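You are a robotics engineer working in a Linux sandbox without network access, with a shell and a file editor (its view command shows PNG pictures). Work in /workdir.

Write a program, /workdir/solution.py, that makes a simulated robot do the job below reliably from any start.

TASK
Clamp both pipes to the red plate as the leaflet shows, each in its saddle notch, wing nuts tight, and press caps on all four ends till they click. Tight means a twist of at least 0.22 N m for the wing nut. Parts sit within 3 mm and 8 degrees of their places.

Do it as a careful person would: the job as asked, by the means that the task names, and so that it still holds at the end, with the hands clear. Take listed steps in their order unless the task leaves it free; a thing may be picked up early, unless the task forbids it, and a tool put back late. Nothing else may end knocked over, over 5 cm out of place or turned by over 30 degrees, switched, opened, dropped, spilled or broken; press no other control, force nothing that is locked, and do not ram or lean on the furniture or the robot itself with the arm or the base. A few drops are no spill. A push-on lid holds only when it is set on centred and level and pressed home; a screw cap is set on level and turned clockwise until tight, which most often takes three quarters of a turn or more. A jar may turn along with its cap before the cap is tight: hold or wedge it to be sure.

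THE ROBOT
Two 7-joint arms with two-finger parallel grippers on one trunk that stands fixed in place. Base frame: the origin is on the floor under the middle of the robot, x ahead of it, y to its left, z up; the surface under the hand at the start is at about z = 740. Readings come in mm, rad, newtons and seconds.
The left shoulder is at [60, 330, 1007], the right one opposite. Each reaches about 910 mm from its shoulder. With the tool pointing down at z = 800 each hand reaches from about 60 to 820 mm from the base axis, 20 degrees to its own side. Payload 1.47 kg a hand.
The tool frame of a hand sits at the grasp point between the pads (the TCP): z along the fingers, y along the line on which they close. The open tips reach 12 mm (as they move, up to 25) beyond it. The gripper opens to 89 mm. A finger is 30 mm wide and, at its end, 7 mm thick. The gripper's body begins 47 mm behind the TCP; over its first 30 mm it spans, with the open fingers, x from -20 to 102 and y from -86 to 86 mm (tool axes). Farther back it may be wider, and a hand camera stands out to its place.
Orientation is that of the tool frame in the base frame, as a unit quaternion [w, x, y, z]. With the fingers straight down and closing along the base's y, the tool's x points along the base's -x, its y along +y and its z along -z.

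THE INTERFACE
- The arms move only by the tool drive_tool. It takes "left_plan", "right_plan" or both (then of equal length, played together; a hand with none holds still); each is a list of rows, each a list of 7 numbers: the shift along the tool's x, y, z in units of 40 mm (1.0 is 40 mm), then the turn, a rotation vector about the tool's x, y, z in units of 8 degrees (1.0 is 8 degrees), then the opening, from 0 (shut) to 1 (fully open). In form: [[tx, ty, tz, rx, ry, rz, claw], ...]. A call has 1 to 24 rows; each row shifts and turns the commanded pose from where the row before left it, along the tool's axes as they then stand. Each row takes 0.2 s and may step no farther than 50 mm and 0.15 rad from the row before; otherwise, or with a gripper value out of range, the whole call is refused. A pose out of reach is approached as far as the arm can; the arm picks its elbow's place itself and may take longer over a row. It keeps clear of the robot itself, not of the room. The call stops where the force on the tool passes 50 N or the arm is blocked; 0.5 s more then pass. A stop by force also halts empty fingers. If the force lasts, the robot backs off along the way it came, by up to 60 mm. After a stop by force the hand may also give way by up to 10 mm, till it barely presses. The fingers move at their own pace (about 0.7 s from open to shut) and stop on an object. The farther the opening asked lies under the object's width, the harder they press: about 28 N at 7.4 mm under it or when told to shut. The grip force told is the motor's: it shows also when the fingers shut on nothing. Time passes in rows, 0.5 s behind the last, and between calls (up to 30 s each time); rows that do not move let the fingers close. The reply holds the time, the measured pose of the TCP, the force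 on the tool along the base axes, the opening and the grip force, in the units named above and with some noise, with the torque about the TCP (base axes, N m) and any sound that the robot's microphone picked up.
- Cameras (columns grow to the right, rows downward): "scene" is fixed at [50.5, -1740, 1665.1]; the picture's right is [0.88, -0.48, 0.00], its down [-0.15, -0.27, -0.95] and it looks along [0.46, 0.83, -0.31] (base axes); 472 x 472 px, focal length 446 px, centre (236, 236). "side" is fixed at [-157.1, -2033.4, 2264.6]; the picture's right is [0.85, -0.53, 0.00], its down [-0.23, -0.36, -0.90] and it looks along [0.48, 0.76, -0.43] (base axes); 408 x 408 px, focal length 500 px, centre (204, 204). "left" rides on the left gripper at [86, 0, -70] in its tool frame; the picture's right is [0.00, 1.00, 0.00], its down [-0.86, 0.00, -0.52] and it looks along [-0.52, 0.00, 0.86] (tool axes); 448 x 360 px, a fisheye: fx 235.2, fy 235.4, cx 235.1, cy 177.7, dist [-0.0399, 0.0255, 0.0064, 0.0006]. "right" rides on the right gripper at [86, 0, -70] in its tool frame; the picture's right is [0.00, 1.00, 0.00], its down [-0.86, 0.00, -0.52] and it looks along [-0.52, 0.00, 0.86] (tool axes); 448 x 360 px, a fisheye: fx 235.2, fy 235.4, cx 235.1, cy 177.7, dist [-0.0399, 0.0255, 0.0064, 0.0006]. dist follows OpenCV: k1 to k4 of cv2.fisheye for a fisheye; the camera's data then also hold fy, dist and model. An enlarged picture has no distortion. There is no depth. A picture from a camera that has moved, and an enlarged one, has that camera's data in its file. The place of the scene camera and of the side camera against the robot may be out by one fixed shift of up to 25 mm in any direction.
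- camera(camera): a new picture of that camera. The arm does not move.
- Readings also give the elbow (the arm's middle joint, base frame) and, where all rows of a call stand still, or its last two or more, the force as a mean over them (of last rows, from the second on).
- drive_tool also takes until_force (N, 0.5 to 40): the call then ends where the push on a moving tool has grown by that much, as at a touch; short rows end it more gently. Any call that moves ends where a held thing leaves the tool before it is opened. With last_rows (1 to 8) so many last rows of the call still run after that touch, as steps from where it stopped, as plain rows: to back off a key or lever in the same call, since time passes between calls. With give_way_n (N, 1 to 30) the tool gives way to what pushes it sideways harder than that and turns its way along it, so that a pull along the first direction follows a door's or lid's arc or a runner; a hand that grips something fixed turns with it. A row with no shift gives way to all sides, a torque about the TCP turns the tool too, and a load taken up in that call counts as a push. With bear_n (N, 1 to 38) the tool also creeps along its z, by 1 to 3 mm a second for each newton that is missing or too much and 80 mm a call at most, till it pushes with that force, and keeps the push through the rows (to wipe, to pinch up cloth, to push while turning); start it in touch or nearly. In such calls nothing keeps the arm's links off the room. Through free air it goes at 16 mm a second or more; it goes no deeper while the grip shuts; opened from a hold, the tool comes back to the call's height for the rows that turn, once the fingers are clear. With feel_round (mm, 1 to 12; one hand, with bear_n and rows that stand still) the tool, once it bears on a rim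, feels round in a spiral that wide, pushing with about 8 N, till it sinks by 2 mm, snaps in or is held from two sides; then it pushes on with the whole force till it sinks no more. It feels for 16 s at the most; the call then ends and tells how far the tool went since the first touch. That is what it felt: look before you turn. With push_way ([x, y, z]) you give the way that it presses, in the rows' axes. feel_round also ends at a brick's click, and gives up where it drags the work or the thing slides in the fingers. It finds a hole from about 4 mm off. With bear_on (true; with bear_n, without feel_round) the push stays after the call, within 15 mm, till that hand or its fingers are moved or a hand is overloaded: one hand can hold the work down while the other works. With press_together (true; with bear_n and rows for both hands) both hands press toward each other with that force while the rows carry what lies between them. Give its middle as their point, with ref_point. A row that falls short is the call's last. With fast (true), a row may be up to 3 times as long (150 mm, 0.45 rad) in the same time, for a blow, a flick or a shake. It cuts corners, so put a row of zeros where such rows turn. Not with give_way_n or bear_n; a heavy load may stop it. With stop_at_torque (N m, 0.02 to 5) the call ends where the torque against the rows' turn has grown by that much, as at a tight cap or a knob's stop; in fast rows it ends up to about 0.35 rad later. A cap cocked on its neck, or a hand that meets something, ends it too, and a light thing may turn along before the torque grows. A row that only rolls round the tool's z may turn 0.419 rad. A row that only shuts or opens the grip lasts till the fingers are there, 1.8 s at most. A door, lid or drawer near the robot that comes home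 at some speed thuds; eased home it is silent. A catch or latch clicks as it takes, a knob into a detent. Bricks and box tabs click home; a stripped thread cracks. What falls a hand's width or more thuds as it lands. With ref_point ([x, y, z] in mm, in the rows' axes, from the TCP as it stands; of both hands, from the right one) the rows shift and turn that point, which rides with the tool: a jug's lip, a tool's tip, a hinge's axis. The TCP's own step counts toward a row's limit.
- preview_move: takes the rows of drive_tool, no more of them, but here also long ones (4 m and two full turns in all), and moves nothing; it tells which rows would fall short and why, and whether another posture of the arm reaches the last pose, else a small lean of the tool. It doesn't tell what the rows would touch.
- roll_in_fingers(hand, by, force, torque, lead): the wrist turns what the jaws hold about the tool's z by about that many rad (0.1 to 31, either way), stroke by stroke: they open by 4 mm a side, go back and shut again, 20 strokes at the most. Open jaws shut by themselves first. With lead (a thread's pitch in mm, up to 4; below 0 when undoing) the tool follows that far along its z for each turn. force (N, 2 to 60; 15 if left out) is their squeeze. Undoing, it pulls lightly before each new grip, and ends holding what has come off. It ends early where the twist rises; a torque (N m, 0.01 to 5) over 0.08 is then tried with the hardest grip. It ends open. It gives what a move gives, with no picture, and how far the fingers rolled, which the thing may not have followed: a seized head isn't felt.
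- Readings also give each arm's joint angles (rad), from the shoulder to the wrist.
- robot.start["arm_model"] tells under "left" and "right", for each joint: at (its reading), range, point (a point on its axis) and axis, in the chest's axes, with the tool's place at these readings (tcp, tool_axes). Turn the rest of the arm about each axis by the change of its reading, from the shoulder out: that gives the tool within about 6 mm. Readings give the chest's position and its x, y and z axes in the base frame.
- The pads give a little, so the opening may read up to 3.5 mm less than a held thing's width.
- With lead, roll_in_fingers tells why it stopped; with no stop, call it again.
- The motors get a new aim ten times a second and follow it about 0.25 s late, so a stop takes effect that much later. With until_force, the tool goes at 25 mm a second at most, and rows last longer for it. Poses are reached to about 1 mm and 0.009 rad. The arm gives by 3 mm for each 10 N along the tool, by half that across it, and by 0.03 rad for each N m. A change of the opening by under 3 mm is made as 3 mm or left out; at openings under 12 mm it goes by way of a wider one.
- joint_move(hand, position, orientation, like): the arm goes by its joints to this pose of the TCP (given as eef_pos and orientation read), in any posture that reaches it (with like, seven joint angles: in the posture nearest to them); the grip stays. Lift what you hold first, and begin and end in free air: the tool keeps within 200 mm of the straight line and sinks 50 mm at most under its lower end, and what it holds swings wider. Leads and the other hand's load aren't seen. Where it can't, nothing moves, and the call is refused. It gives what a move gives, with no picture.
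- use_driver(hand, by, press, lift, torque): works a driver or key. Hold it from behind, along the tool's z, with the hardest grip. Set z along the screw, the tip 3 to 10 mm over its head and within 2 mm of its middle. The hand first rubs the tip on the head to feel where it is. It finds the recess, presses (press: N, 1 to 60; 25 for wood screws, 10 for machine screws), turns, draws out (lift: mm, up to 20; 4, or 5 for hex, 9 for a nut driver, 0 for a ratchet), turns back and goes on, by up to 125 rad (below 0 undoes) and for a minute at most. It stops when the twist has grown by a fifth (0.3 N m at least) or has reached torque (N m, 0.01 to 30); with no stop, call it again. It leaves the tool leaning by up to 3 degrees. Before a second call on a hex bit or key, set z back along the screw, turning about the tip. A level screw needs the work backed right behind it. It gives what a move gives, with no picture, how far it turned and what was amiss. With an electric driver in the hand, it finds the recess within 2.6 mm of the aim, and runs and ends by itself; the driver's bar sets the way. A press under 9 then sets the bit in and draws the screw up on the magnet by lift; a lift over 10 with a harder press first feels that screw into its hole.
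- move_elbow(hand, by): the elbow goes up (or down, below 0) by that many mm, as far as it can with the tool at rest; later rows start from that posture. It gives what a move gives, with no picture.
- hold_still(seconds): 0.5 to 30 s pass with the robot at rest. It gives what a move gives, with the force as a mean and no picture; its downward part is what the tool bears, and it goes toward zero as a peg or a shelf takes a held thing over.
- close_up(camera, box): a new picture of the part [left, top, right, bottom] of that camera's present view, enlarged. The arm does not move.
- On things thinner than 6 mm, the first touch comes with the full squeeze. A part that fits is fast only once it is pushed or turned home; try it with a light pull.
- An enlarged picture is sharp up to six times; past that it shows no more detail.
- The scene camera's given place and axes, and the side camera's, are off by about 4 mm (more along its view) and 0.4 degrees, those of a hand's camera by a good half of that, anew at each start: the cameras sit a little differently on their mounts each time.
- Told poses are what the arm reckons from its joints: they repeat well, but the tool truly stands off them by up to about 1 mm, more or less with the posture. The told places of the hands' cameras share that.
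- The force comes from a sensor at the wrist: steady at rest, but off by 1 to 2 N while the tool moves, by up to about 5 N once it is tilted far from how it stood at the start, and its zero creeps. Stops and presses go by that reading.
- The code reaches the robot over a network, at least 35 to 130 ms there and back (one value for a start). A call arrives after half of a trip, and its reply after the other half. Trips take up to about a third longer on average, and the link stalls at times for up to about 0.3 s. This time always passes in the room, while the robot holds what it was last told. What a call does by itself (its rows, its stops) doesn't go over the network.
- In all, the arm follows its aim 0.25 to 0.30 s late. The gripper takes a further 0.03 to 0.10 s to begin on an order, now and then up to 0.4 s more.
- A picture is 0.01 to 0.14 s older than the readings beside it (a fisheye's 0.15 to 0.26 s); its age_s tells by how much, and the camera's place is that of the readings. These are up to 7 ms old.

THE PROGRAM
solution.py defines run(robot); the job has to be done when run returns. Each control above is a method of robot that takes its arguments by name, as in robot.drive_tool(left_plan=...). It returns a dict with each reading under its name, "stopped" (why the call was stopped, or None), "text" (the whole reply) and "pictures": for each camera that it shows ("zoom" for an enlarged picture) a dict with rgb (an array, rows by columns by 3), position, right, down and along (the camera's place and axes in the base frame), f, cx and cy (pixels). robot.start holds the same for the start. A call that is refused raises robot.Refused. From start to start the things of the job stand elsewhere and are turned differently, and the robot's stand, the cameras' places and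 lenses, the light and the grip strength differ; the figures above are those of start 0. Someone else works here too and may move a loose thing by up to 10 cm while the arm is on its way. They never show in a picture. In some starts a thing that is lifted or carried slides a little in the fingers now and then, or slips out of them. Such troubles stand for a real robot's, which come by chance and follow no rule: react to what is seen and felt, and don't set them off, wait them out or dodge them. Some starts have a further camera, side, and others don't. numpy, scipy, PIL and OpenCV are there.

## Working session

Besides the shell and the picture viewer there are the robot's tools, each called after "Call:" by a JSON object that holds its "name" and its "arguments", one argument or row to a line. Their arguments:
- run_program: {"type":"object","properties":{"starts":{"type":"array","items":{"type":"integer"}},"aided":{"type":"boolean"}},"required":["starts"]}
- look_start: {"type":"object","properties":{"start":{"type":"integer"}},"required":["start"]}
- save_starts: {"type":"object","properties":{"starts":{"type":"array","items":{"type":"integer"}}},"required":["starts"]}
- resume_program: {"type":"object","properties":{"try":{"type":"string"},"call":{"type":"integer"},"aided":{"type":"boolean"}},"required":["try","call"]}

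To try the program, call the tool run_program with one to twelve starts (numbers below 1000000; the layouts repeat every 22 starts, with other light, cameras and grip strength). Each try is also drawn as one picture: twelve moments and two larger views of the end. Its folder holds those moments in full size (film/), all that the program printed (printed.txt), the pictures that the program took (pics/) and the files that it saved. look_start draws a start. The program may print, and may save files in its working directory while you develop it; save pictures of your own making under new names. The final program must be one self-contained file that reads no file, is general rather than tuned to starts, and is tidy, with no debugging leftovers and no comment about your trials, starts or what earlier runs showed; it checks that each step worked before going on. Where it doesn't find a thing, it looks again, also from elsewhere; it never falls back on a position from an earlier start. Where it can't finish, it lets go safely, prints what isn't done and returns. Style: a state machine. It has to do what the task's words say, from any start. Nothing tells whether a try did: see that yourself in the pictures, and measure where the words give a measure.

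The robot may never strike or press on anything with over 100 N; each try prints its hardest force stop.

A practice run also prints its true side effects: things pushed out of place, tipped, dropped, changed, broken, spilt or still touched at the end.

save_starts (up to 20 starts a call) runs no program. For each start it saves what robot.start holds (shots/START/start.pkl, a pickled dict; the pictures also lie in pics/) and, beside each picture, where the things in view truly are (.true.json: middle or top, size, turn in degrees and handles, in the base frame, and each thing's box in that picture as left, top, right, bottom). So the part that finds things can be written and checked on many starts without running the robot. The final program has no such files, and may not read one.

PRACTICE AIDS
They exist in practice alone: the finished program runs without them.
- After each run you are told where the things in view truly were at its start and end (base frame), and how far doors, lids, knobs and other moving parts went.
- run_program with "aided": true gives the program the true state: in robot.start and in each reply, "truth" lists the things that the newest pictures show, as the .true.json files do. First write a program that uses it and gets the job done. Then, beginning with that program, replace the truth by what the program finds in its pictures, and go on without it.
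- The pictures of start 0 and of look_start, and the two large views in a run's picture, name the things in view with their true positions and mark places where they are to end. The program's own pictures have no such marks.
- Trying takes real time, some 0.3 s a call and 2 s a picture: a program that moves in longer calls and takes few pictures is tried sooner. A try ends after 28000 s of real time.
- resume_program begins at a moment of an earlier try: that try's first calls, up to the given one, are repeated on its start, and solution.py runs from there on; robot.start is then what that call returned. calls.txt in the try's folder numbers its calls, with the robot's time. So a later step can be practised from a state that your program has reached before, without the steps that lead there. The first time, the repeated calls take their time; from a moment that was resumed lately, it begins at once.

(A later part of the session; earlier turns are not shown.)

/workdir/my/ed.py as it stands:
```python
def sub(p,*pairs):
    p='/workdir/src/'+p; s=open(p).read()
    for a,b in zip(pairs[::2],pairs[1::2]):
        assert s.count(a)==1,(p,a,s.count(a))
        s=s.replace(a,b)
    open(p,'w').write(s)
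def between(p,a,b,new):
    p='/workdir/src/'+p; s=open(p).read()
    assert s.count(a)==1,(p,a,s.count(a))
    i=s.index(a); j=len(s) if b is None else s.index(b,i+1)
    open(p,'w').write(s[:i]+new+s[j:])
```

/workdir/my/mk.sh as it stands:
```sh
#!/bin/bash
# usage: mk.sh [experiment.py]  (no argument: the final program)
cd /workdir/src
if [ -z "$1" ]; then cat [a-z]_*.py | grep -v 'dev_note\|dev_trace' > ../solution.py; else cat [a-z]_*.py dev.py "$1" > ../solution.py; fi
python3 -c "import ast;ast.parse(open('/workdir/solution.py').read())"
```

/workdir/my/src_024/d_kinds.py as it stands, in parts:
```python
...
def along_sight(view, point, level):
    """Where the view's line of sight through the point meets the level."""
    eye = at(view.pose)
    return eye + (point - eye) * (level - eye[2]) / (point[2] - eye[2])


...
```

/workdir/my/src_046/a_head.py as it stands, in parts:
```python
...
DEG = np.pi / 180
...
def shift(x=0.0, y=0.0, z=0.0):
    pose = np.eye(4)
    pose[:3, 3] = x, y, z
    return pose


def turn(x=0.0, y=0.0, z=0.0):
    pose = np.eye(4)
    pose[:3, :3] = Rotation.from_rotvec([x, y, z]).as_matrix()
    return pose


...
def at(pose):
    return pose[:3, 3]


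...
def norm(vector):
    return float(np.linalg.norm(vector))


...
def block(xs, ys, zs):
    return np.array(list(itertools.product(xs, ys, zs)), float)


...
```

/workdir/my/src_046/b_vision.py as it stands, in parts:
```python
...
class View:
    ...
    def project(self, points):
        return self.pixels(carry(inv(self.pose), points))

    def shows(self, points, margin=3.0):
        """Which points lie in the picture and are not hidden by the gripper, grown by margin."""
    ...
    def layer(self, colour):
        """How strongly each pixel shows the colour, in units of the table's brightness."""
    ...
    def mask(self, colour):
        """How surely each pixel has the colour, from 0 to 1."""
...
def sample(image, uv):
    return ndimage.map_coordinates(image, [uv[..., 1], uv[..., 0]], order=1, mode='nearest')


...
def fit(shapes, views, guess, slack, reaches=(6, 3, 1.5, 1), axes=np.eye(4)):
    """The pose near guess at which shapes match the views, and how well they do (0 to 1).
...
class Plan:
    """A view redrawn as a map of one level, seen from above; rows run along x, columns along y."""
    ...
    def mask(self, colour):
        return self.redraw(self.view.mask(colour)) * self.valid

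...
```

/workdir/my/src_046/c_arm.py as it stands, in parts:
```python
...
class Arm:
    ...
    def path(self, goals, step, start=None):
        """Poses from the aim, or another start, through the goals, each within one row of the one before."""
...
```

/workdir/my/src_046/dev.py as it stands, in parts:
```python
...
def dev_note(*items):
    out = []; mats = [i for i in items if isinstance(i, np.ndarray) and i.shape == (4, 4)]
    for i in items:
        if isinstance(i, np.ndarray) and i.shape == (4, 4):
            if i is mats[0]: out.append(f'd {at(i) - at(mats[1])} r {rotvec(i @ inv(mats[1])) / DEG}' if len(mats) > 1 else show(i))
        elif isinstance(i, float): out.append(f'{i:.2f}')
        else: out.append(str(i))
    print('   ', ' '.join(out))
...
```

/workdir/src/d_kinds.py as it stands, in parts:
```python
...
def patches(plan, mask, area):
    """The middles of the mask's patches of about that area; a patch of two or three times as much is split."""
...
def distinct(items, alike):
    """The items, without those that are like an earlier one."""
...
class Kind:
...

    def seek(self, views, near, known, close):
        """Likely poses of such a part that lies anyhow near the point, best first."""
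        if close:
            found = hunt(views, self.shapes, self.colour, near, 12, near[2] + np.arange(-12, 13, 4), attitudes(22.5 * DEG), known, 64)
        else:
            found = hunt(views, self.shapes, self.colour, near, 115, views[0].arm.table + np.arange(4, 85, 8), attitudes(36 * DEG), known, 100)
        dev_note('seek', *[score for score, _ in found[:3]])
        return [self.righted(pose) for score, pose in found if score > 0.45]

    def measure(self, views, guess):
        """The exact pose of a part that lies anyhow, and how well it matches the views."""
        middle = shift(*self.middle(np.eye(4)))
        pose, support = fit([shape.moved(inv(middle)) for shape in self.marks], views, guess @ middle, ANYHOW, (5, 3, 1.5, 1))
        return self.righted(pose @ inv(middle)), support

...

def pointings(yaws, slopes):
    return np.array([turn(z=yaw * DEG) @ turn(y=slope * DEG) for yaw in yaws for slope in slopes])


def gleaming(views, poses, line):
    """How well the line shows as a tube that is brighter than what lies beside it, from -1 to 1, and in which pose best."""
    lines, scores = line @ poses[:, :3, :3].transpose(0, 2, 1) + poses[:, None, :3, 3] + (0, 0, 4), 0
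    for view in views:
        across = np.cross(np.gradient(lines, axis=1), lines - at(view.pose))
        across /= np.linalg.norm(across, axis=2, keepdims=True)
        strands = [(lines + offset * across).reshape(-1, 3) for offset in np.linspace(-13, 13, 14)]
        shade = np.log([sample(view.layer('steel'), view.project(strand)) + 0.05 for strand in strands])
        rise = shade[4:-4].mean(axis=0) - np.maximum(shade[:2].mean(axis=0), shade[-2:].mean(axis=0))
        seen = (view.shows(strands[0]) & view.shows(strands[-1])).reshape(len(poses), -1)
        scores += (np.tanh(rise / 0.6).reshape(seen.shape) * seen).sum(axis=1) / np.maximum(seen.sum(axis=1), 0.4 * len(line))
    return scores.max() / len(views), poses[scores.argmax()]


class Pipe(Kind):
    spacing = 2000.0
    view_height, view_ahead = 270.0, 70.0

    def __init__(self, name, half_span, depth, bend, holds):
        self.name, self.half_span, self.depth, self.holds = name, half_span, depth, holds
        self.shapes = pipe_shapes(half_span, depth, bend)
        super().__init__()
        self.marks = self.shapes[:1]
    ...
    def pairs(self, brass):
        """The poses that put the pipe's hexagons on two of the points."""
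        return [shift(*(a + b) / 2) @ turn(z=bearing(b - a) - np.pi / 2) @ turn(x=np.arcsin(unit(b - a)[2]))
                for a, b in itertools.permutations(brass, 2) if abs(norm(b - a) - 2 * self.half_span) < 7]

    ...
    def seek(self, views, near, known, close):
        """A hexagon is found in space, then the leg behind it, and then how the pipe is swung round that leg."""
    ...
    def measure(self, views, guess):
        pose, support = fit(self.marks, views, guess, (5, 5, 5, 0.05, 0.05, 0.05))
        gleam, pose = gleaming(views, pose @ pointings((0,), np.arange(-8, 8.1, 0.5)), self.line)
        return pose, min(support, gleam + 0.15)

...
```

View /workdir/my/a.png

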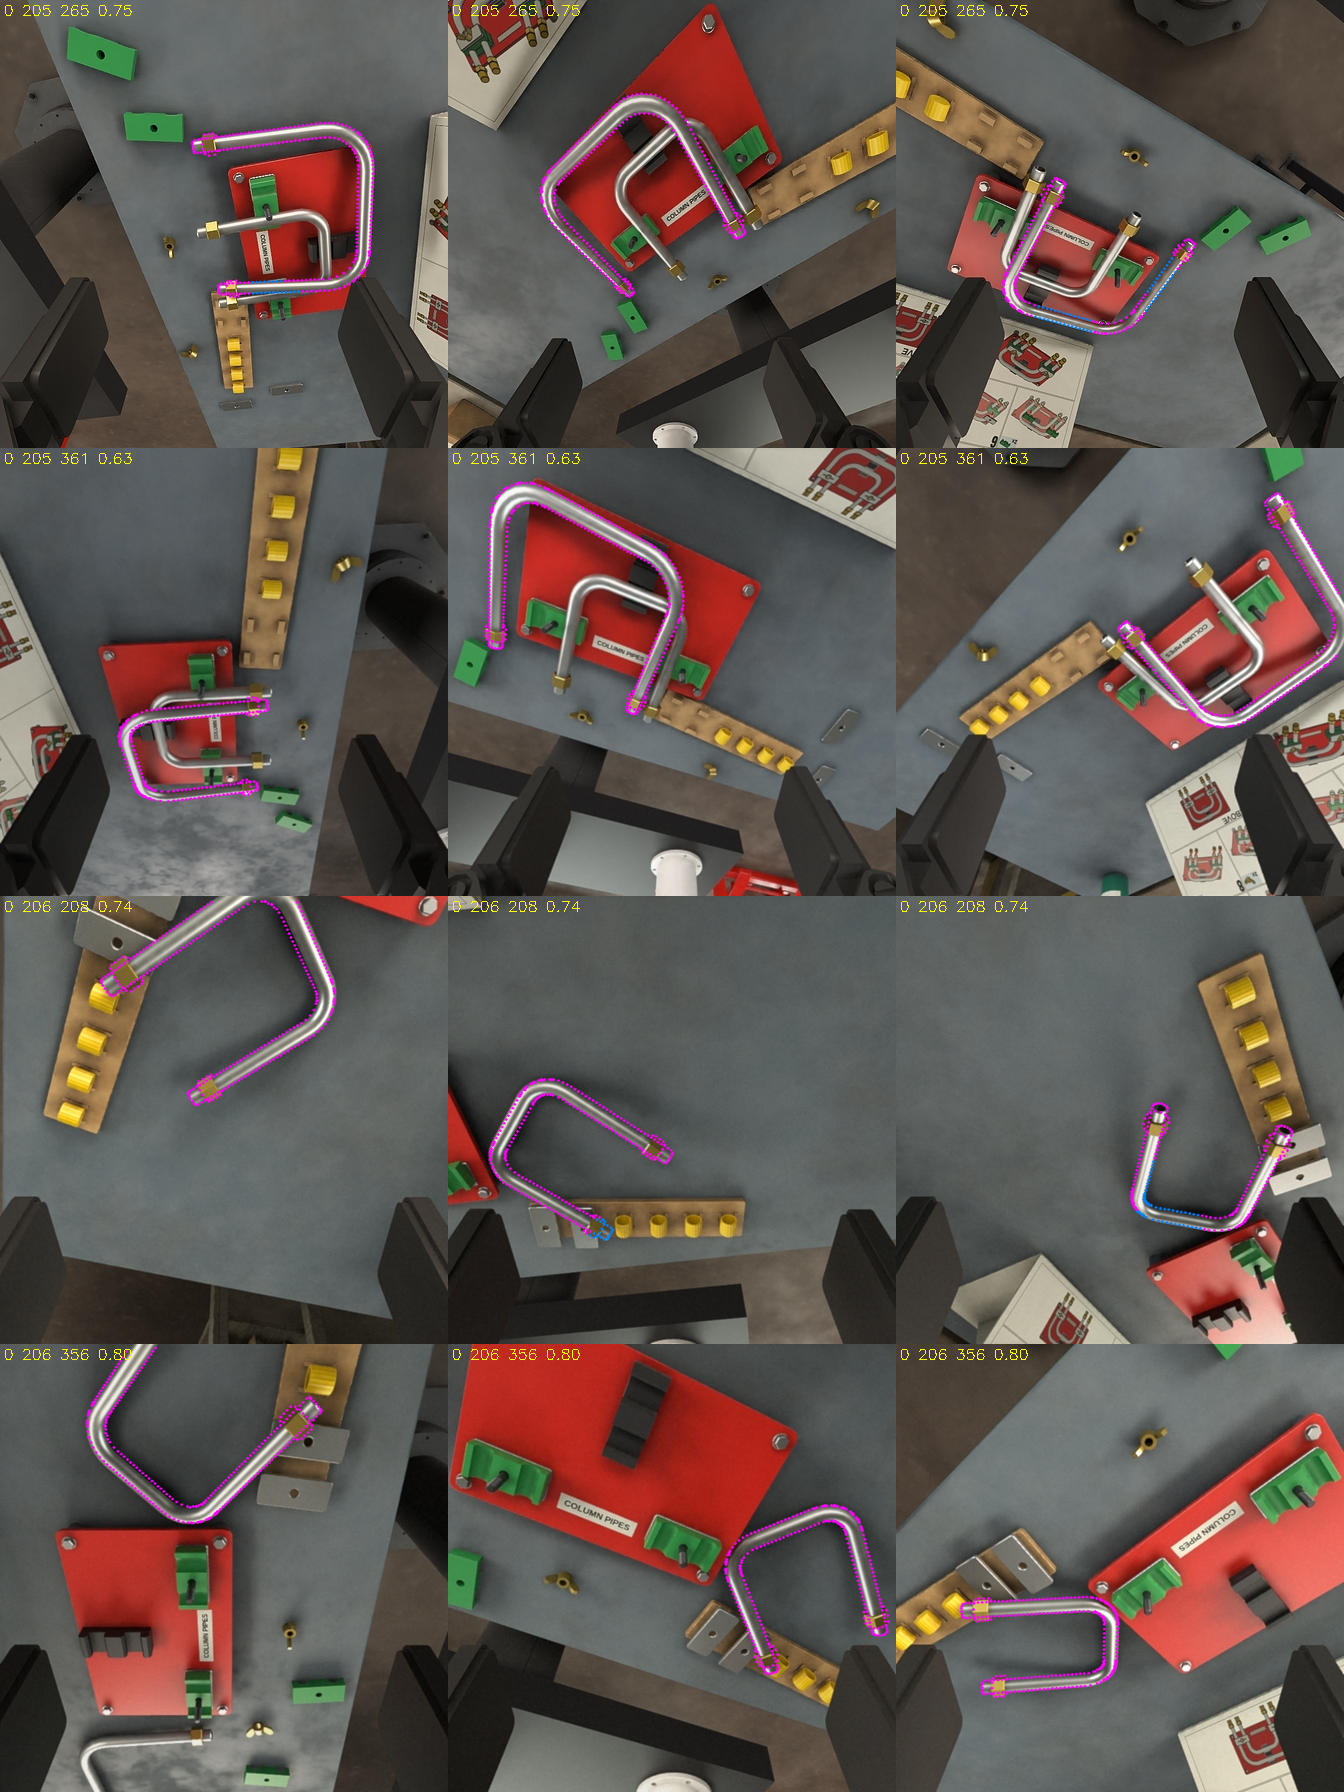

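```bash
cd /workdir/src; sed -i 's/pointings((0,), np.arange(-8, 8.1, 0.5))/pointings((0,), np.arange(-20, 20.1, 0.5))/' d_kinds.py; python3 t11.py 8 11 14 16 | grep -v "^    seek"
```

```text
046_start205 265 outer pipe 0.75 | [499.16  12.46 768.74] rv [-8.7  -6.71 -2.23] hex 0.84 0.83 0.56 steel 0.40 0.58 0.54 10.6s
046_start205 361 outer pipe 0.63 | [500.17  12.26 768.68] rv [-8.49 -7.53 -2.34] hex 0.33 0.81 0.73 steel 0.44 0.57 0.54 10.9s
046_start206 208 inner pipe 0.74 | [ 462.84 -331.4   767.45] rv [ 1.8   7.75 47.32] hex 0.83 0.72 0.65 steel 0.33 0.33 0.40 6.6s
046_start206 356 inner pipe 0.80 | [ 463.79 -331.3   768.62] rv [ 1.31  9.03 47.21] hex 0.81 0.75 0.68 steel 0.27 0.43 0.48 14.8s
041_start210 210 outer pipe 0.77 0.46 | [476.03 131.86 784.72] rv [-13.33   4.13   1.36] hex 0.53 0.93 0.87 steel 0.26 0.36 0.09 20.5s
041_start210 319 outer pipe 0.79 0.78 | [476.14 131.91 784.43] rv [-13.2    4.61   1.22] hex 0.59 0.93 0.89 steel 0.38 0.46 0.23 24.6s
041_start211 220 inner pipe 0.70 | [ 588.66 -325.7   751.6 ] rv [ 0.05  1.71 -2.09] hex 0.62 0.93 0.69 steel 0.60 0.46 0.25 12.7s
041_start213 311 inner pipe 0.73 0.45 | [484.54 122.81 754.32] rv [ -2.55  -8.32 -48.07] hex 0.66 0.95 0.91 steel 0.36 0.26 0.18 12.9s
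041_start213 372 inner pipe 0.81 | [488.08 -50.   791.75] rv [2.75 3.76 0.34] hex 0.71 0.98 0.88 steel 0.27 0.22 0.49 11.4s
041_start214 258 outer pipe 0.78 | [ 439.34 -149.58  784.94] rv [-0.02 -0.58  0.52] hex 0.56 0.97 0.89 steel 0.24 0.35 0.56 18.0s
041_start215 301 outer pipe 0.82 0.33 | [540.77 101.52 782.96] rv [-7.45  8.28 -1.69] hex 0.62 0.93 0.85 steel 0.49 0.42 0.24 17.2s
041_start215 350 outer pipe 0.75 | [539.95 101.53 780.58] rv [-7.28  8.07 -1.74] hex 0.82 0.88 0.53 steel 0.52 0.21 0.48 16.8s
041_start217 288 inner pipe 0.66 | [ 424.91 -160.57  755.63] rv [ 0.83 -7.5  46.3 ] hex 0.90 0.98 0.71 steel 0.07 0.36 0.22 18.2s
041_start217 354 inner pipe 0.82 | [438.85  -0.02 791.  ] rv [-2.93  1.87 -0.77] hex 0.73 0.93 0.89 steel 0.25 0.36 0.33 11.4s
041_start218 274 outer pipe 0.60 | [528.33 107.39 778.61] rv [-13.78   2.33  -4.16] hex 0.97 0.80 0.61 steel 0.21 0.44 0.28 13.3s
041_start218 386 outer pipe 0.74 0.74 | [528.34 107.5  778.58] rv [-13.79   2.58  -4.2 ] hex 0.97 0.83 0.63 steel 0.28 0.46 0.39 11.6s
041_start219 267 outer pipe 0.65 | [547.4  30.5 770.7] rv [-9.3  -3.88  0.43] hex 0.72 0.86 0.92 steel 0.17 0.35 0.14 8.2s
```

View /workdir/my/a.png

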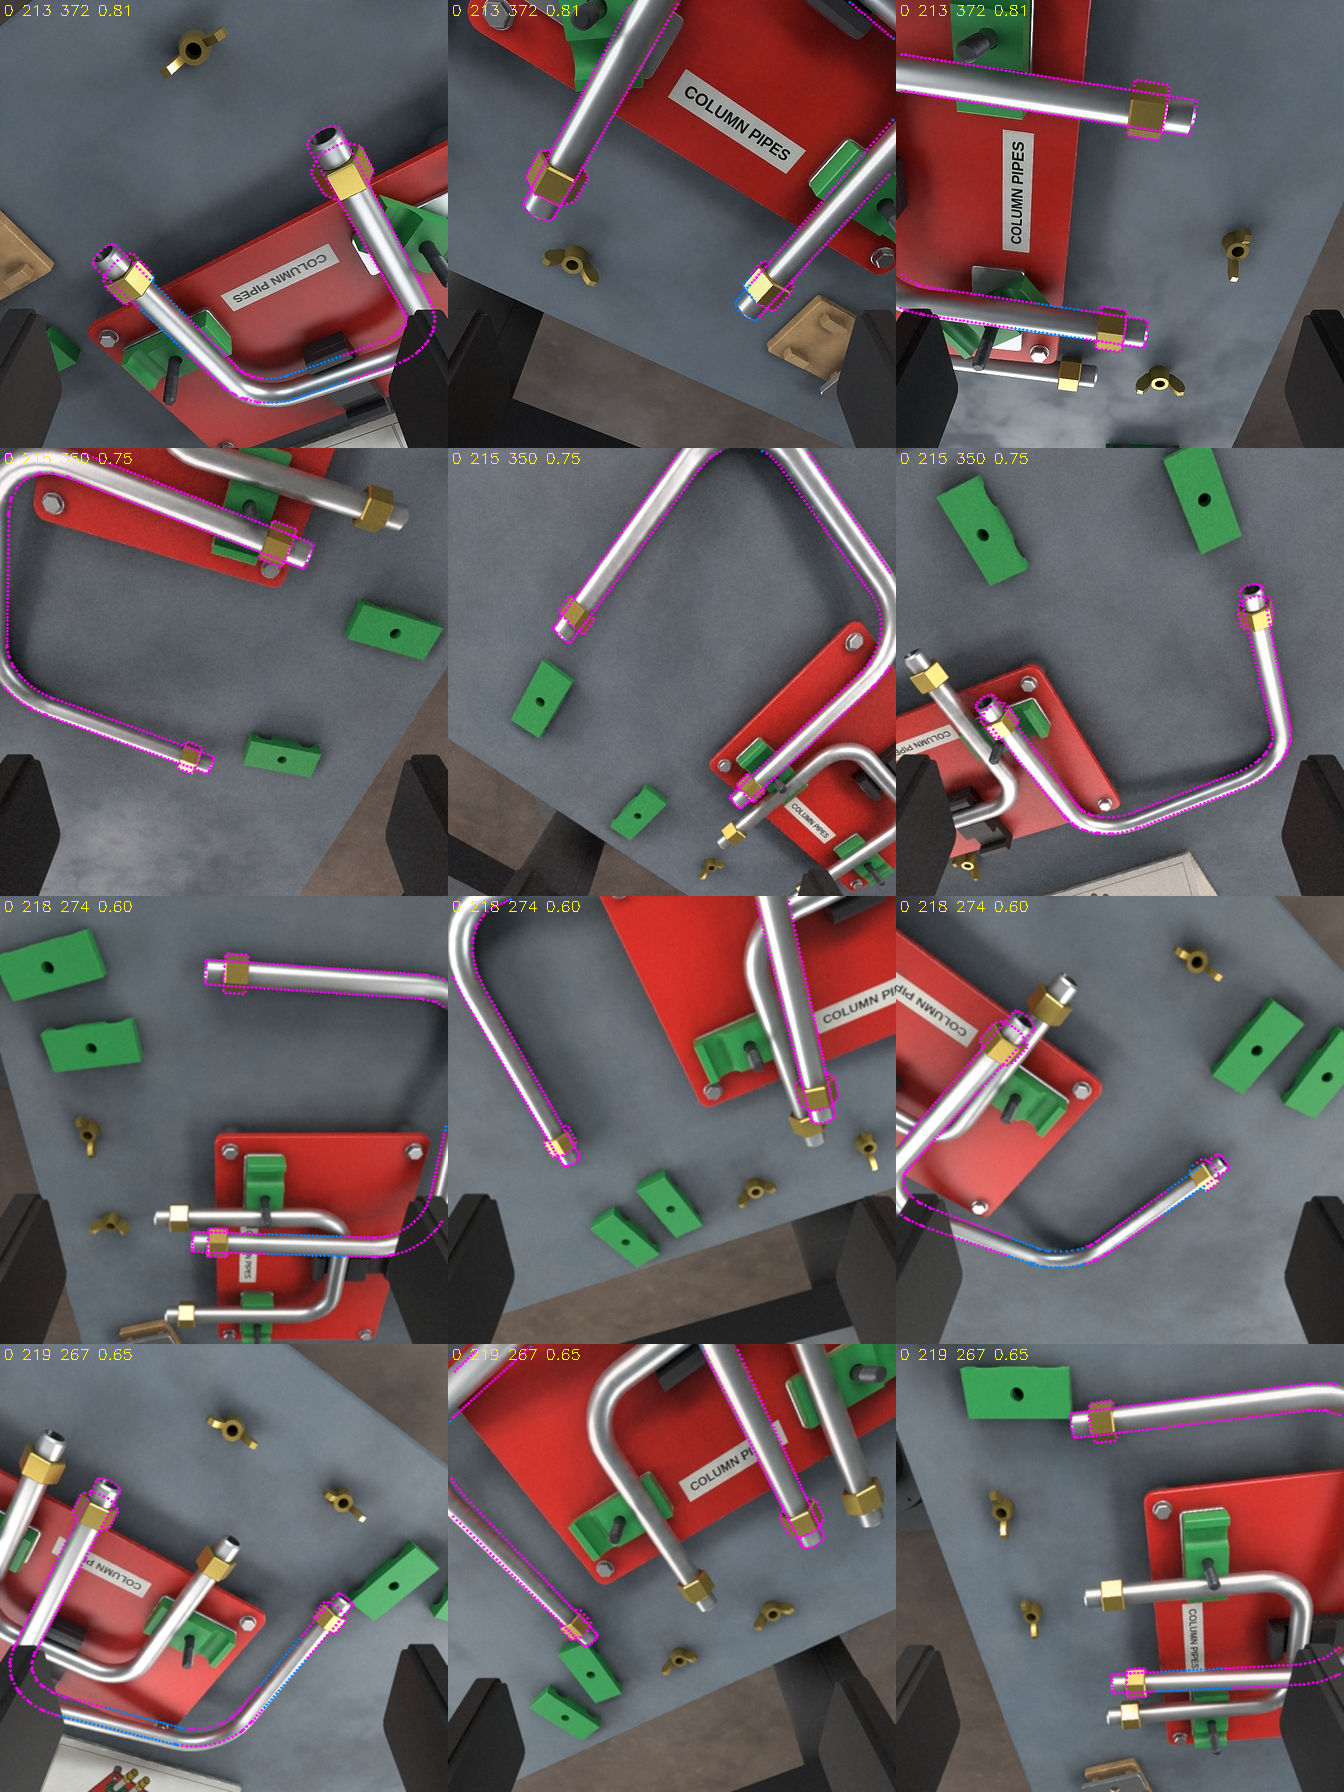

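```bash
cd /workdir/src; python3 - <<'E'
import sys; sys.path.insert(0,'/workdir/my')
from ed import *
between('d_kinds.py','def gleaming(views, poses, line):','class Pipe(Kind):','''def gleaming(views, poses, line):
    """How well the line shows as a tube that is brighter than what lies beside it, from -1 to 1, and in which pose best."""
    lines, total, count = line @ poses[:, :3, :3].transpose(0, 2, 1) + poses[:, None, :3, 3] + (0, 0, 4), 0, 0
    for view in views:
        across = np.cross(np.gradient(lines, axis=1), lines - at(view.pose))
        across /= np.linalg.norm(across, axis=2, keepdims=True)
        strands = [(lines + offset * across).reshape(-1, 3) for offset in np.linspace(-13, 13, 14)]
        shade = np.log([sample(view.layer('steel'), view.project(strand)) + 0.05 for strand in strands])
        rise = shade[4:-4].mean(axis=0) - np.maximum(shade[:2].mean(axis=0), shade[-2:].mean(axis=0))
        seen = view.shows(strands[0]) & view.shows(strands[-1])
        total, count = total + np.tanh(rise / 0.6) * seen, count + seen
    scores = total.reshape(len(poses), -1).sum(axis=1) / np.maximum(count.reshape(len(poses), -1).sum(axis=1), len(line))
    return scores.max(), poses[scores.argmax()]


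''')
sub('d_kinds.py','np.arange(-20, 20.1, 0.5)','np.arange(-10, 10.1, 0.5)')
E
python3 t11.py 8 11 14 16 | grep -v "^    seek"
```

```text
046_start205 265 outer pipe 0.75 | [499.16  12.46 768.74] rv [-8.7  -6.71 -2.23] hex 0.84 0.83 0.56 steel 0.40 0.58 0.54 10.3s
046_start205 361 outer pipe 0.63 | [500.17  12.26 768.68] rv [-8.49 -7.53 -2.34] hex 0.33 0.81 0.73 steel 0.44 0.57 0.54 11.0s
046_start206 208 inner pipe 0.74 | [ 462.84 -331.4   767.45] rv [ 2.    7.28 47.31] hex 0.83 0.78 0.63 steel 0.29 0.37 0.39 8.7s
046_start206 356 inner pipe 0.80 | [ 463.79 -331.3   768.62] rv [ 1.31  9.03 47.21] hex 0.81 0.75 0.68 steel 0.27 0.43 0.48 12.4s
041_start210 210 outer pipe 0.78 0.52 | [476.01 131.84 784.7 ] rv [-13.31   4.22   1.35] hex 0.53 0.93 0.87 steel 0.27 0.38 0.11 21.3s
041_start210 319 outer pipe 0.79 0.77 | [476.14 131.91 784.43] rv [-13.2    4.61   1.22] hex 0.59 0.93 0.89 steel 0.38 0.46 0.23 25.2s
041_start211 220 inner pipe 0.70 | [ 588.66 -325.7   751.6 ] rv [ 0.05  1.71 -2.09] hex 0.62 0.93 0.69 steel 0.60 0.46 0.25 12.3s
041_start213 311 inner pipe 0.79 0.40 | [484.56 122.79 754.33] rv [ -3.35 -10.05 -48.04] hex 0.66 0.97 0.89 steel 0.47 0.26 0.19 13.3s
041_start213 372 inner pipe 0.33 0.21 | [488.62 -50.97 801.4 ] rv [11.65  0.6  -0.2 ] hex 0.32 0.26 0.52 steel 0.17 0.35 0.36 12.2s
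041_start214 258 outer pipe 0.80 0.43 | [ 439.34 -149.6   784.94] rv [-0.02 -0.5   0.53] hex 0.54 0.97 0.89 steel 0.25 0.37 0.57 18.2s
041_start215 301 outer pipe 0.82 0.24 | [540.77 101.52 782.96] rv [-7.45  8.28 -1.69] hex 0.62 0.93 0.85 steel 0.49 0.42 0.24 20.3s
041_start215 350 outer pipe 0.75 | [539.95 101.53 780.58] rv [-7.28  8.07 -1.74] hex 0.82 0.88 0.53 steel 0.52 0.21 0.48 18.2s
041_start217 288 inner pipe 0.75 | [ 424.93 -160.55  755.65] rv [ 0.98 -7.8  46.3 ] hex 0.90 0.98 0.70 steel 0.06 0.39 0.21 21.1s
041_start217 354 inner pipe 0.82 | [438.84  -0.02 791.01] rv [-2.94  1.46 -0.76] hex 0.73 0.90 0.89 steel 0.22 0.35 0.33 13.1s
041_start218 274 outer pipe 0.66 | [528.76 107.51 778.72] rv [-13.96   1.37  -3.78] hex 0.89 0.78 0.47 steel 0.14 0.30 0.05 12.3s
041_start218 386 outer pipe 0.73 0.43 | [528.33 107.5  778.56] rv [-13.79   2.64  -4.2 ] hex 0.97 0.83 0.63 steel 0.27 0.45 0.39 13.1s
041_start219 267 outer pipe 0.72 0.71 | [547.34  30.49 770.68] rv [-9.32 -5.38  0.54] hex 0.72 0.86 0.93 steel 0.26 0.40 0.20 10.1s
```

```bash
cd /workdir/src; python3 - <<'E'
import sys; sys.path.insert(0,'/workdir/my')
from ed import *
between('d_kinds.py','''    def seek(self, views, near, known, close):
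        """A hexagon is found in space''','''    def measure(self, views, guess):
        pose, support = fit(self.marks, views, guess, (5, 5, 5, 0.05''','''    def seek(self, views, near, known, close):
        """From a pair of hexagons, the slope is sought; from a single one, its leg and then the swing round that leg."""
        hexagons, slopes = brass_in_space(views, near, known), range(-42, 43, 3)
        found = [gleaming(views, pose @ pointings((0,), slopes), self.line) for pose in self.pairs(hexagons)]
        swings = [way @ turn(x=roll * DEG) @ shift(y=side * self.half_span) for side in (1, -1)
                  for way in pointings((-2, 0, 2), (-4, -2, 0, 2, 4)) for roll in slopes]
        for hexagon in hexagons:
            _, leg = gleaming(views, shift(*hexagon) @ pointings(range(0, 360, 3), slopes), block(range(16, 96, 8), (0,), (0,)))
            found.append(gleaming(views, leg @ swings, self.line))
        dev_note('seek', len(hexagons), *sorted(float(score) for score, _ in found)[::-1][:4])
        return [pose for score, pose in sorted(found, key=lambda entry: -entry[0]) if score > 0.25]

''')
sub('d_kinds.py','def pointings(yaws, slopes):','''def brass_in_space(views, near, known):
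    """The middles of the small yellow things round the point that several views agree on, without the known ones."""
    table, others, brass = views[0].arm.table, cKDTree(known), []
    masks = [cv2.GaussianBlur(view.mask('yellow'), (0, 0), 6 * view.focal[0] / norm(at(view.pose) - near)) for view in views]
    for view in views:
        plan = Plan(view, table + 35, near[:2] - 260, near[:2] + 260, 1.5)
        for point in patches(plan, plan.mask('yellow'), 400):
            sight = along_sight(view, point, table + np.arange(8, 100.0)[:, None])
            votes = np.mean([sample(mask, other.project(sight)) for other, mask in zip(views, masks)], axis=0)
            brass.append((votes.max(), sight[votes.argmax()]))
    brass = [point for votes, point in sorted(brass, key=lambda entry: -entry[0])
             if votes > 0.4 and others.query(point)[0] > 12]
    return list(distinct(brass, lambda a, b: norm(a - b) < 12))


def pointings(yaws, slopes):''')
E
python3 t11.py 8 11 14 16 | grep -v "^    seek"; awk 'length>125{print FILENAME":"FNR": "length}' [a-g]_*.py
```

```text
046_start205 265 outer pipe 0.75 | [499.24  12.46 768.8 ] rv [-8.71 -6.71 -2.24] hex 0.84 0.83 0.56 steel 0.41 0.57 0.54 8.4s
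046_start205 361 outer pipe 0.63 | [500.18  12.26 768.69] rv [-8.49 -7.65 -2.34] hex 0.33 0.81 0.73 steel 0.44 0.54 0.54 7.9s
046_start206 208 inner pipe 0.75 | [ 462.89 -331.35  767.45] rv [ 1.95  7.36 47.32] hex 0.83 0.78 0.67 steel 0.30 0.36 0.39 6.7s
046_start206 356 inner pipe 0.80 | [ 463.79 -331.29  768.63] rv [ 1.31  8.97 47.22] hex 0.81 0.75 0.68 steel 0.28 0.44 0.48 12.8s
041_start210 210 outer pipe 0.78 0.52 | [476.01 131.84 784.7 ] rv [-13.31   4.22   1.35] hex 0.53 0.93 0.87 steel 0.27 0.38 0.11 12.8s
041_start210 319 outer pipe 0.79 0.46 | [476.14 131.91 784.43] rv [-13.2    4.61   1.22] hex 0.59 0.93 0.89 steel 0.38 0.46 0.23 18.0s
041_start211 220 inner pipe 0.70 | [ 588.66 -325.7   751.6 ] rv [ 0.05  1.71 -2.09] hex 0.62 0.93 0.69 steel 0.60 0.46 0.25 11.2s
041_start213 311 inner pipe 0.79 0.42 | [484.54 122.81 754.32] rv [ -3.34 -10.09 -48.05] hex 0.67 0.97 0.89 steel 0.47 0.25 0.19 9.8s
041_start213 372 inner pipe 0.81 0.33 0.20 | [488.08 -50.   791.75] rv [2.76 0.25 0.26] hex 0.71 1.00 0.88 steel 0.33 0.28 0.27 10.3s
041_start214 258 outer pipe 0.80 0.43 | [ 439.86 -149.53  784.66] rv [-0.01 -0.38  0.41] hex 0.60 0.97 0.74 steel 0.30 0.41 0.57 10.8s
041_start215 301 outer pipe 0.82 0.66 | [540.77 101.52 782.96] rv [-7.45  8.28 -1.69] hex 0.62 0.93 0.85 steel 0.49 0.42 0.24 12.6s
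041_start215 350 outer pipe 0.75 | [539.94 101.53 780.58] rv [-7.28  8.16 -1.75] hex 0.82 0.88 0.56 steel 0.52 0.21 0.46 11.2s
041_start217 288 inner pipe 0.75 | [ 424.93 -160.55  755.65] rv [ 0.98 -7.8  46.3 ] hex 0.90 0.98 0.70 steel 0.06 0.39 0.21 13.3s
041_start217 354 inner pipe 0.82 | [438.84  -0.02 791.01] rv [-2.93  1.93 -0.77] hex 0.73 0.93 0.89 steel 0.26 0.36 0.33 7.9s
041_start218 274 outer pipe 0.66 | [528.76 107.51 778.72] rv [-13.96   1.37  -3.78] hex 0.89 0.78 0.47 steel 0.14 0.30 0.05 9.7s
041_start218 386 outer pipe 0.73 0.73 | [528.33 107.5  778.58] rv [-13.8    2.46  -4.19] hex 0.97 0.83 0.63 steel 0.29 0.46 0.38 6.5s
041_start219 267 outer pipe 0.72 0.71 | [547.34  30.49 770.68] rv [-9.32 -5.38  0.54] hex 0.72 0.86 0.93 steel 0.26 0.40 0.20 6.5s
c_arm.py:114: 155
d_kinds.py:74: 126
d_kinds.py:94: 134
d_kinds.py:96: 143
d_kinds.py:103: 126
d_kinds.py:136: 134
d_kinds.py:212: 130
d_kinds.py:407: 128
e_bench.py:152: 127
e_bench.py:210: 127
f_plan.py:112: 129
g_job.py:125: 130
g_job.py:177: 134
g_job.py:344: 169
g_job.py:492: 137
```

```bash
cd /workdir; bash my/mk.sh x16.py
```

```text
(no output)
```

Call:
{"name": "run_program", "arguments": {
  "starts": [205,206,211,212,213,214,215,216,217,219,220,221]
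}}

```text
start 205: the program ran to its end; ended at 571 s after 366 calls; force stops 0; side effects: none; picture: runs/047_start205/film.png
truly, at the start (base frame, mm): 
truly, at the end (base frame, mm): clamp half middle [560.0, 35.0, 777.0], turned 90.0 degrees; clamp half middle [560.0, -135.0, 777.0], turned 90.0 degrees; short pipe middle [554.0, -50.0, 784.0], turned -89.0 degrees; long pipe middle [574.0, -50.0, 784.0], turned -90.0 degrees; clamp half middle [561.0, -135.0, 791.0], turned -90.0 degrees; clamp half middle [561.0, 35.0, 791.0], turned 90.0 degrees; cover plate middle [551.0, -431.0, 742.0], turned 0.0 degrees; cover plate middle [435.0, -471.0, 742.0], turned 0.0 degrees; wing nut middle [412.0, -21.0, 750.0], turned 91.0 degrees; pipe cap middle [468.0, -248.0, 758.0], turned -96.0 degrees; pipe cap middle [464.0, -292.0, 758.0], turned -96.0 degrees; pipe cap middle [459.0, -335.0, 758.0], turned -96.0 degrees; pipe cap middle [454.0, -379.0, 758.0], turned -96.0 degrees; parts board middle [467.0, -266.0, 748.0], turned -96.0 degrees; tags carton middle [440.0, 710.0, 780.0], turned 174.0 degrees; leaflet middle [875.0, -109.0, 873.0], turned -87.0 degrees
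DROP inner pipe right  | DROP outer pipe right  STOP 366 choose steps left 8 skipped 0

start 206: the program ran to its end; ended at 763 s after 482 calls; force stops 0; side effects: none; picture: runs/047_start206/film.png
truly, at the start (base frame, mm): 
truly, at the end (base frame, mm): clamp half middle [511.0, -135.0, 777.0], turned 90.0 degrees; clamp half middle [511.0, 35.0, 777.0], turned -91.0 degrees; short pipe middle [504.0, -50.0, 784.0], turned 90.0 degrees; long pipe middle [524.0, -50.0, 784.0], turned -90.0 degrees; clamp half middle [510.0, -135.0, 791.0], turned 90.0 degrees; clamp half middle [511.0, 35.0, 791.0], turned -90.0 degrees; cover plate middle [411.0, -220.0, 758.0], turned -8.0 degrees; cover plate middle [405.0, -268.0, 758.0], turned -8.0 degrees; wing nut middle [420.0, 154.0, 750.0], turned 110.0 degrees; wing nut middle [361.0, -79.0, 750.0], turned 84.0 degrees; pipe cap middle [397.0, -317.0, 758.0], turned -98.0 degrees; pipe cap middle [391.0, -361.0, 758.0], turned -98.0 degrees; pipe cap middle [385.0, -404.0, 758.0], turned -98.0 degrees; pipe cap middle [379.0, -448.0, 758.0], turned -98.0 degrees; parts board middle [395.0, -335.0, 748.0], turned -98.0 degrees; leaflet middle [866.0, -69.0, 873.0], turned -94.0 degrees
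DROP inner pipe right  | DROP outer pipe right  STOP 482 choose steps left 8 skipped 0

start 211: the program ran to its end; ended at 570 s after 364 calls; force stops 0; side effects: none; picture: runs/047_start211/film.png
truly, at the start (base frame, mm): 
truly, at the end (base frame, mm): clamp half middle [510.0, -136.0, 777.0], turned 90.0 degrees; clamp half middle [509.0, 34.0, 777.0], turned -90.0 degrees; short pipe middle [504.0, -51.0, 784.0], turned -91.0 degrees; long pipe middle [524.0, -51.0, 784.0], turned -90.0 degrees; clamp half middle [510.0, -135.0, 791.0], turned 90.0 degrees; clamp half middle [509.0, 35.0, 791.0], turned 90.0 degrees; cover plate middle [371.0, -201.0, 758.0], turned 18.0 degrees; cover plate middle [386.0, -247.0, 758.0], turned 18.0 degrees; wing nut middle [463.0, 143.0, 750.0], turned -6.0 degrees; wing nut middle [397.0, -40.0, 750.0], turned 92.0 degrees; pipe cap middle [400.0, -295.0, 758.0], turned -72.0 degrees; pipe cap middle [414.0, -337.0, 758.0], turned -72.0 degrees; pipe cap middle [427.0, -379.0, 758.0], turned -72.0 degrees; pipe cap middle [440.0, -421.0, 758.0], turned -72.0 degrees; parts board middle [406.0, -312.0, 748.0], turned -72.0 degrees; leaflet middle [867.0, -108.0, 873.0], turned -89.0 degrees
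DROP inner pipe right  | DROP outer pipe left a STOP 364 choose steps left 8 skipped 0

start 212: the program ran to its end; ended at 884 s after 544 calls; force stops 0; side effects: none; picture: runs/047_start212/film.png
truly, at the start (base frame, mm): 
truly, at the end (base frame, mm): clamp half middle [561.0, -85.0, 777.0], turned -90.0 degrees; clamp half middle [561.0, 85.0, 777.0], turned 90.0 degrees; short pipe middle [554.0, 0.0, 784.0], turned 90.0 degrees; long pipe middle [574.0, 0.0, 784.0], turned -90.0 degrees; clamp half middle [560.0, -85.0, 791.0], turned 90.0 degrees; clamp half middle [561.0, 85.0, 791.0], turned 90.0 degrees; cover plate middle [592.0, -190.0, 742.0], turned 174.0 degrees; cover plate middle [560.0, 85.0, 800.0], turned 90.0 degrees; wing nut middle [401.0, -5.0, 747.0], turned 94.0 degrees; wing nut middle [449.0, -10.0, 750.0], turned 94.0 degrees; pipe cap middle [476.0, -218.0, 758.0], turned -75.0 degrees; pipe cap middle [487.0, -261.0, 758.0], turned -75.0 degrees; pipe cap middle [498.0, -303.0, 758.0], turned -75.0 degrees; pipe cap middle [509.0, -346.0, 758.0], turned -75.0 degrees; parts board middle [481.0, -236.0, 748.0], turned -75.0 degrees; leaflet middle [890.0, -17.0, 873.0], turned -84.0 degrees
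DROP lower saddle left | DROP inner pipe right  | DROP outer pipe right  STOP 544 choose steps left 7 skipped 0

start 213: the program ran to its end; ended at 816 s after 491 calls; force stops 0; side effects: none; picture: runs/047_start213/film.png
truly, at the start (base frame, mm): 
truly, at the end (base frame, mm): clamp half middle [560.0, 35.0, 777.0], turned -90.0 degrees; clamp half middle [560.0, -135.0, 777.0], turned -90.0 degrees; short pipe middle [554.0, -50.0, 784.0], turned -90.0 degrees; long pipe middle [574.0, -50.0, 784.0], turned -90.0 degrees; clamp half middle [560.0, 35.0, 791.0], turned 90.0 degrees; clamp half middle [560.0, -135.0, 791.0], turned 90.0 degrees; cover plate middle [515.0, -517.0, 742.0], turned -86.0 degrees; cover plate middle [447.0, -247.0, 758.0], turned 0.0 degrees; wing nut middle [440.0, 108.0, 750.0], turned -171.0 degrees; wing nut middle [413.0, -20.0, 750.0], turned 91.0 degrees; pipe cap middle [385.0, -286.0, 750.0], turned -7.0 degrees; pipe cap middle [535.0, -410.0, 750.0], turned -41.0 degrees; pipe cap middle [446.0, -385.0, 758.0], turned -90.0 degrees; pipe cap middle [446.0, -429.0, 758.0], turned -90.0 degrees; parts board middle [447.0, -315.0, 748.0], turned -90.0 degrees; leaflet middle [843.0, -46.0, 873.0], turned -89.0 degrees
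DROP inner pipe right  | DROP outer pipe left a | DROP upper saddle left STOP 491 choose steps left 8 skipped 0

start 214: the program ran to its end; ended at 1035 s after 621 calls; force stops 0; side effects: none; picture: runs/047_start214/film.png
truly, at the start (base frame, mm): 
truly, at the end (base frame, mm): clamp half middle [511.0, -64.0, 777.0], turned 90.0 degrees; clamp half middle [511.0, -234.0, 777.0], turned 90.0 degrees; short pipe middle [504.0, -149.0, 784.0], turned -90.0 degrees; long pipe middle [525.0, -149.0, 784.0], turned -90.0 degrees; clamp half middle [511.0, -234.0, 791.0], turned -90.0 degrees; clamp half middle [511.0, -64.0, 791.0], turned 90.0 degrees; cover plate middle [510.0, -64.0, 800.0], turned -90.0 degrees; cover plate middle [446.0, -428.0, 758.0], turned -9.0 degrees; wing nut middle [403.0, -146.0, 750.0], turned 169.0 degrees; wing nut middle [330.0, -535.0, 747.0], turned 87.0 degrees; pipe cap middle [437.0, -477.0, 758.0], turned -99.0 degrees; pipe cap middle [430.0, -521.0, 758.0], turned -99.0 degrees; tags carton middle [390.0, 610.0, 780.0], turned 174.0 degrees; leaflet middle [852.0, -67.0, 873.0], turned -88.0 degrees; parts board middle [435.0, -495.0, 748.0], turned -99.0 degrees
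DROP lower saddle righ | DROP inner pipe right  | DROP outer pipe left a | DROP upper saddle righ STOP 621 choose steps left 7 skipped 0

start 215: the program ran to its end; ended at 652 s after 388 calls; force stops 0; side effects: none; picture: runs/047_start215/film.png
truly, at the start (base frame, mm): 
truly, at the end (base frame, mm): clamp half middle [560.0, -15.0, 777.0], turned -91.0 degrees; clamp half middle [560.0, -185.0, 777.0], turned -91.0 degrees; short pipe middle [554.0, -100.0, 784.0], turned -90.0 degrees; long pipe middle [574.0, -100.0, 784.0], turned -90.0 degrees; clamp half middle [559.0, -185.0, 791.0], turned -90.0 degrees; clamp half middle [561.0, -15.0, 791.0], turned -90.0 degrees; cover plate middle [432.0, -289.0, 758.0], turned 6.0 degrees; cover plate middle [435.0, -336.0, 758.0], turned 3.0 degrees; wing nut middle [416.0, -79.0, 750.0], turned 167.0 degrees; pipe cap middle [438.0, -386.0, 758.0], turned -87.0 degrees; pipe cap middle [440.0, -430.0, 758.0], turned -87.0 degrees; pipe cap middle [442.0, -474.0, 758.0], turned -87.0 degrees; pipe cap middle [445.0, -518.0, 758.0], turned -87.0 degrees; parts board middle [439.0, -404.0, 748.0], turned -87.0 degrees; tags carton middle [440.0, 660.0, 780.0], turned 174.0 degrees; leaflet middle [923.0, -139.0, 873.0], turned -87.0 degrees
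DROP inner pipe right  STOP 388 choose steps left 8 skipped 0

start 216: the program ran to its end; ended at 697 s after 440 calls; force stops 0; side effects: cp cap0 on the floor; picture: runs/047_start216/film.png
truly, at the start (base frame, mm): 
truly, at the end (base frame, mm): clamp half middle [511.0, -84.0, 777.0], turned -89.0 degrees; clamp half middle [510.0, 86.0, 777.0], turned 91.0 degrees; short pipe middle [504.0, 0.0, 784.0], turned -89.0 degrees; long pipe middle [524.0, 1.0, 784.0], turned -90.0 degrees; clamp half middle [511.0, -85.0, 791.0], turned 90.0 degrees; clamp half middle [511.0, 85.0, 791.0], turned 90.0 degrees; cover plate middle [396.0, -187.0, 758.0], turned 8.0 degrees; cover plate middle [402.0, -235.0, 758.0], turned 8.0 degrees; wing nut middle [463.0, 193.0, 750.0], turned -1.0 degrees; wing nut middle [401.0, -6.0, 750.0], turned 63.0 degrees; pipe cap middle [415.0, -328.0, 758.0], turned -82.0 degrees; pipe cap middle [421.0, -371.0, 758.0], turned -82.0 degrees; pipe cap middle [427.0, -415.0, 758.0], turned -82.0 degrees; parts board middle [412.0, -302.0, 748.0], turned -82.0 degrees; leaflet middle [849.0, -41.0, 873.0], turned -90.0 degrees
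DROP lower saddle left | DROP lower saddle left | DROP inner pipe right  | DROP outer pipe right  STOP 440 choose steps left 8 skipped 0

start 217: the program ran to its end; ended at 966 s after 615 calls; force stops 0; side effects: none; picture: runs/047_start217/film.png
truly, at the start (base frame, mm): 
truly, at the end (base frame, mm): clamp half middle [510.0, -84.0, 777.0], turned -90.0 degrees; clamp half middle [511.0, 86.0, 777.0], turned -90.0 degrees; short pipe middle [504.0, 0.0, 784.0], turned -90.0 degrees; long pipe middle [524.0, 1.0, 784.0], turned -90.0 degrees; clamp half middle [511.0, -85.0, 791.0], turned 90.0 degrees; clamp half middle [510.0, 86.0, 791.0], turned 90.0 degrees; cover plate middle [358.0, -186.0, 758.0], turned 2.0 degrees; cover plate middle [360.0, -234.0, 758.0], turned 2.0 degrees; wing nut middle [388.0, 10.0, 750.0], turned -90.0 degrees; wing nut middle [461.0, 230.0, 750.0], turned 19.0 degrees; pipe cap middle [360.0, -284.0, 758.0], turned -88.0 degrees; pipe cap middle [362.0, -328.0, 758.0], turned -88.0 degrees; pipe cap middle [363.0, -372.0, 758.0], turned -88.0 degrees; pipe cap middle [364.0, -416.0, 758.0], turned -88.0 degrees; parts board middle [361.0, -302.0, 748.0], turned -88.0 degrees; leaflet middle [807.0, -72.0, 873.0], turned -94.0 degrees
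DROP lower saddle left | DROP lower saddle left | DROP inner pipe right  | DROP outer pipe right  STOP 615 choose steps left 8 skipped 0

start 219: the program ran to its end; ended at 715 s after 446 calls; force stops 0; side effects: none; picture: runs/047_start219/film.png
truly, at the start (base frame, mm): 
truly, at the end (base frame, mm): clamp half middle [610.0, 35.0, 777.0], turned 90.0 degrees; clamp half middle [611.0, -135.0, 777.0], turned -90.0 degrees; short pipe middle [604.0, -50.0, 784.0], turned -90.0 degrees; long pipe middle [624.0, -50.0, 784.0], turned -90.0 degrees; clamp half middle [610.0, -135.0, 791.0], turned 90.0 degrees; clamp half middle [610.0, 35.0, 791.0], turned 90.0 degrees; cover plate middle [505.0, -258.0, 758.0], turned 13.0 degrees; cover plate middle [516.0, -305.0, 758.0], turned 13.0 degrees; wing nut middle [462.0, 77.0, 750.0], turned 90.0 degrees; wing nut middle [459.0, -19.0, 750.0], turned 91.0 degrees; pipe cap middle [526.0, -354.0, 758.0], turned -77.0 degrees; pipe cap middle [536.0, -397.0, 758.0], turned -77.0 degrees; pipe cap middle [546.0, -440.0, 758.0], turned -77.0 degrees; pipe cap middle [555.0, -483.0, 758.0], turned -77.0 degrees; parts board middle [531.0, -371.0, 748.0], turned -77.0 degrees; tags carton middle [490.0, 710.0, 780.0], turned 174.0 degrees
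DROP lower saddle left | DROP inner pipe right  | DROP outer pipe left a STOP 446 choose steps left 8 skipped 0

start 220: the program ran to its end; ended at 597 s after 352 calls; force stops 0; side effects: none; picture: runs/047_start220/film.png
truly, at the start (base frame, mm): 
truly, at the end (base frame, mm): clamp half middle [559.0, -84.0, 777.0], turned 91.0 degrees; short pipe middle [554.0, 0.0, 784.0], turned -89.0 degrees; long pipe middle [574.0, 1.0, 784.0], turned -90.0 degrees; clamp half middle [560.0, -85.0, 791.0], turned 90.0 degrees; cover plate middle [425.0, -183.0, 758.0], turned -4.0 degrees; cover plate middle [422.0, -231.0, 758.0], turned -4.0 degrees; wing nut middle [413.0, -29.0, 750.0], turned 90.0 degrees; wing nut middle [433.0, 200.0, 750.0], turned 142.0 degrees; pipe cap middle [419.0, -280.0, 758.0], turned -94.0 degrees; pipe cap middle [416.0, -324.0, 758.0], turned -94.0 degrees; pipe cap middle [413.0, -368.0, 758.0], turned -94.0 degrees; pipe cap middle [411.0, -412.0, 758.0], turned -94.0 degrees; parts board middle [418.0, -298.0, 748.0], turned -94.0 degrees; leaflet middle [912.0, -13.0, 873.0], turned -87.0 degrees
DROP inner pipe right  | DROP outer pipe right  | DROP upper saddle left STOP 352 choose steps left 8 skipped 0

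start 221: the program ran to its end; ended at 843 s after 502 calls; force stops 0; side effects: none; picture: runs/047_start221/film.png
truly, at the start (base frame, mm): 
truly, at the end (base frame, mm): 
DROP lower saddle left | DROP inner pipe right  STOP 502 recover steps left 13 skipped 0
```

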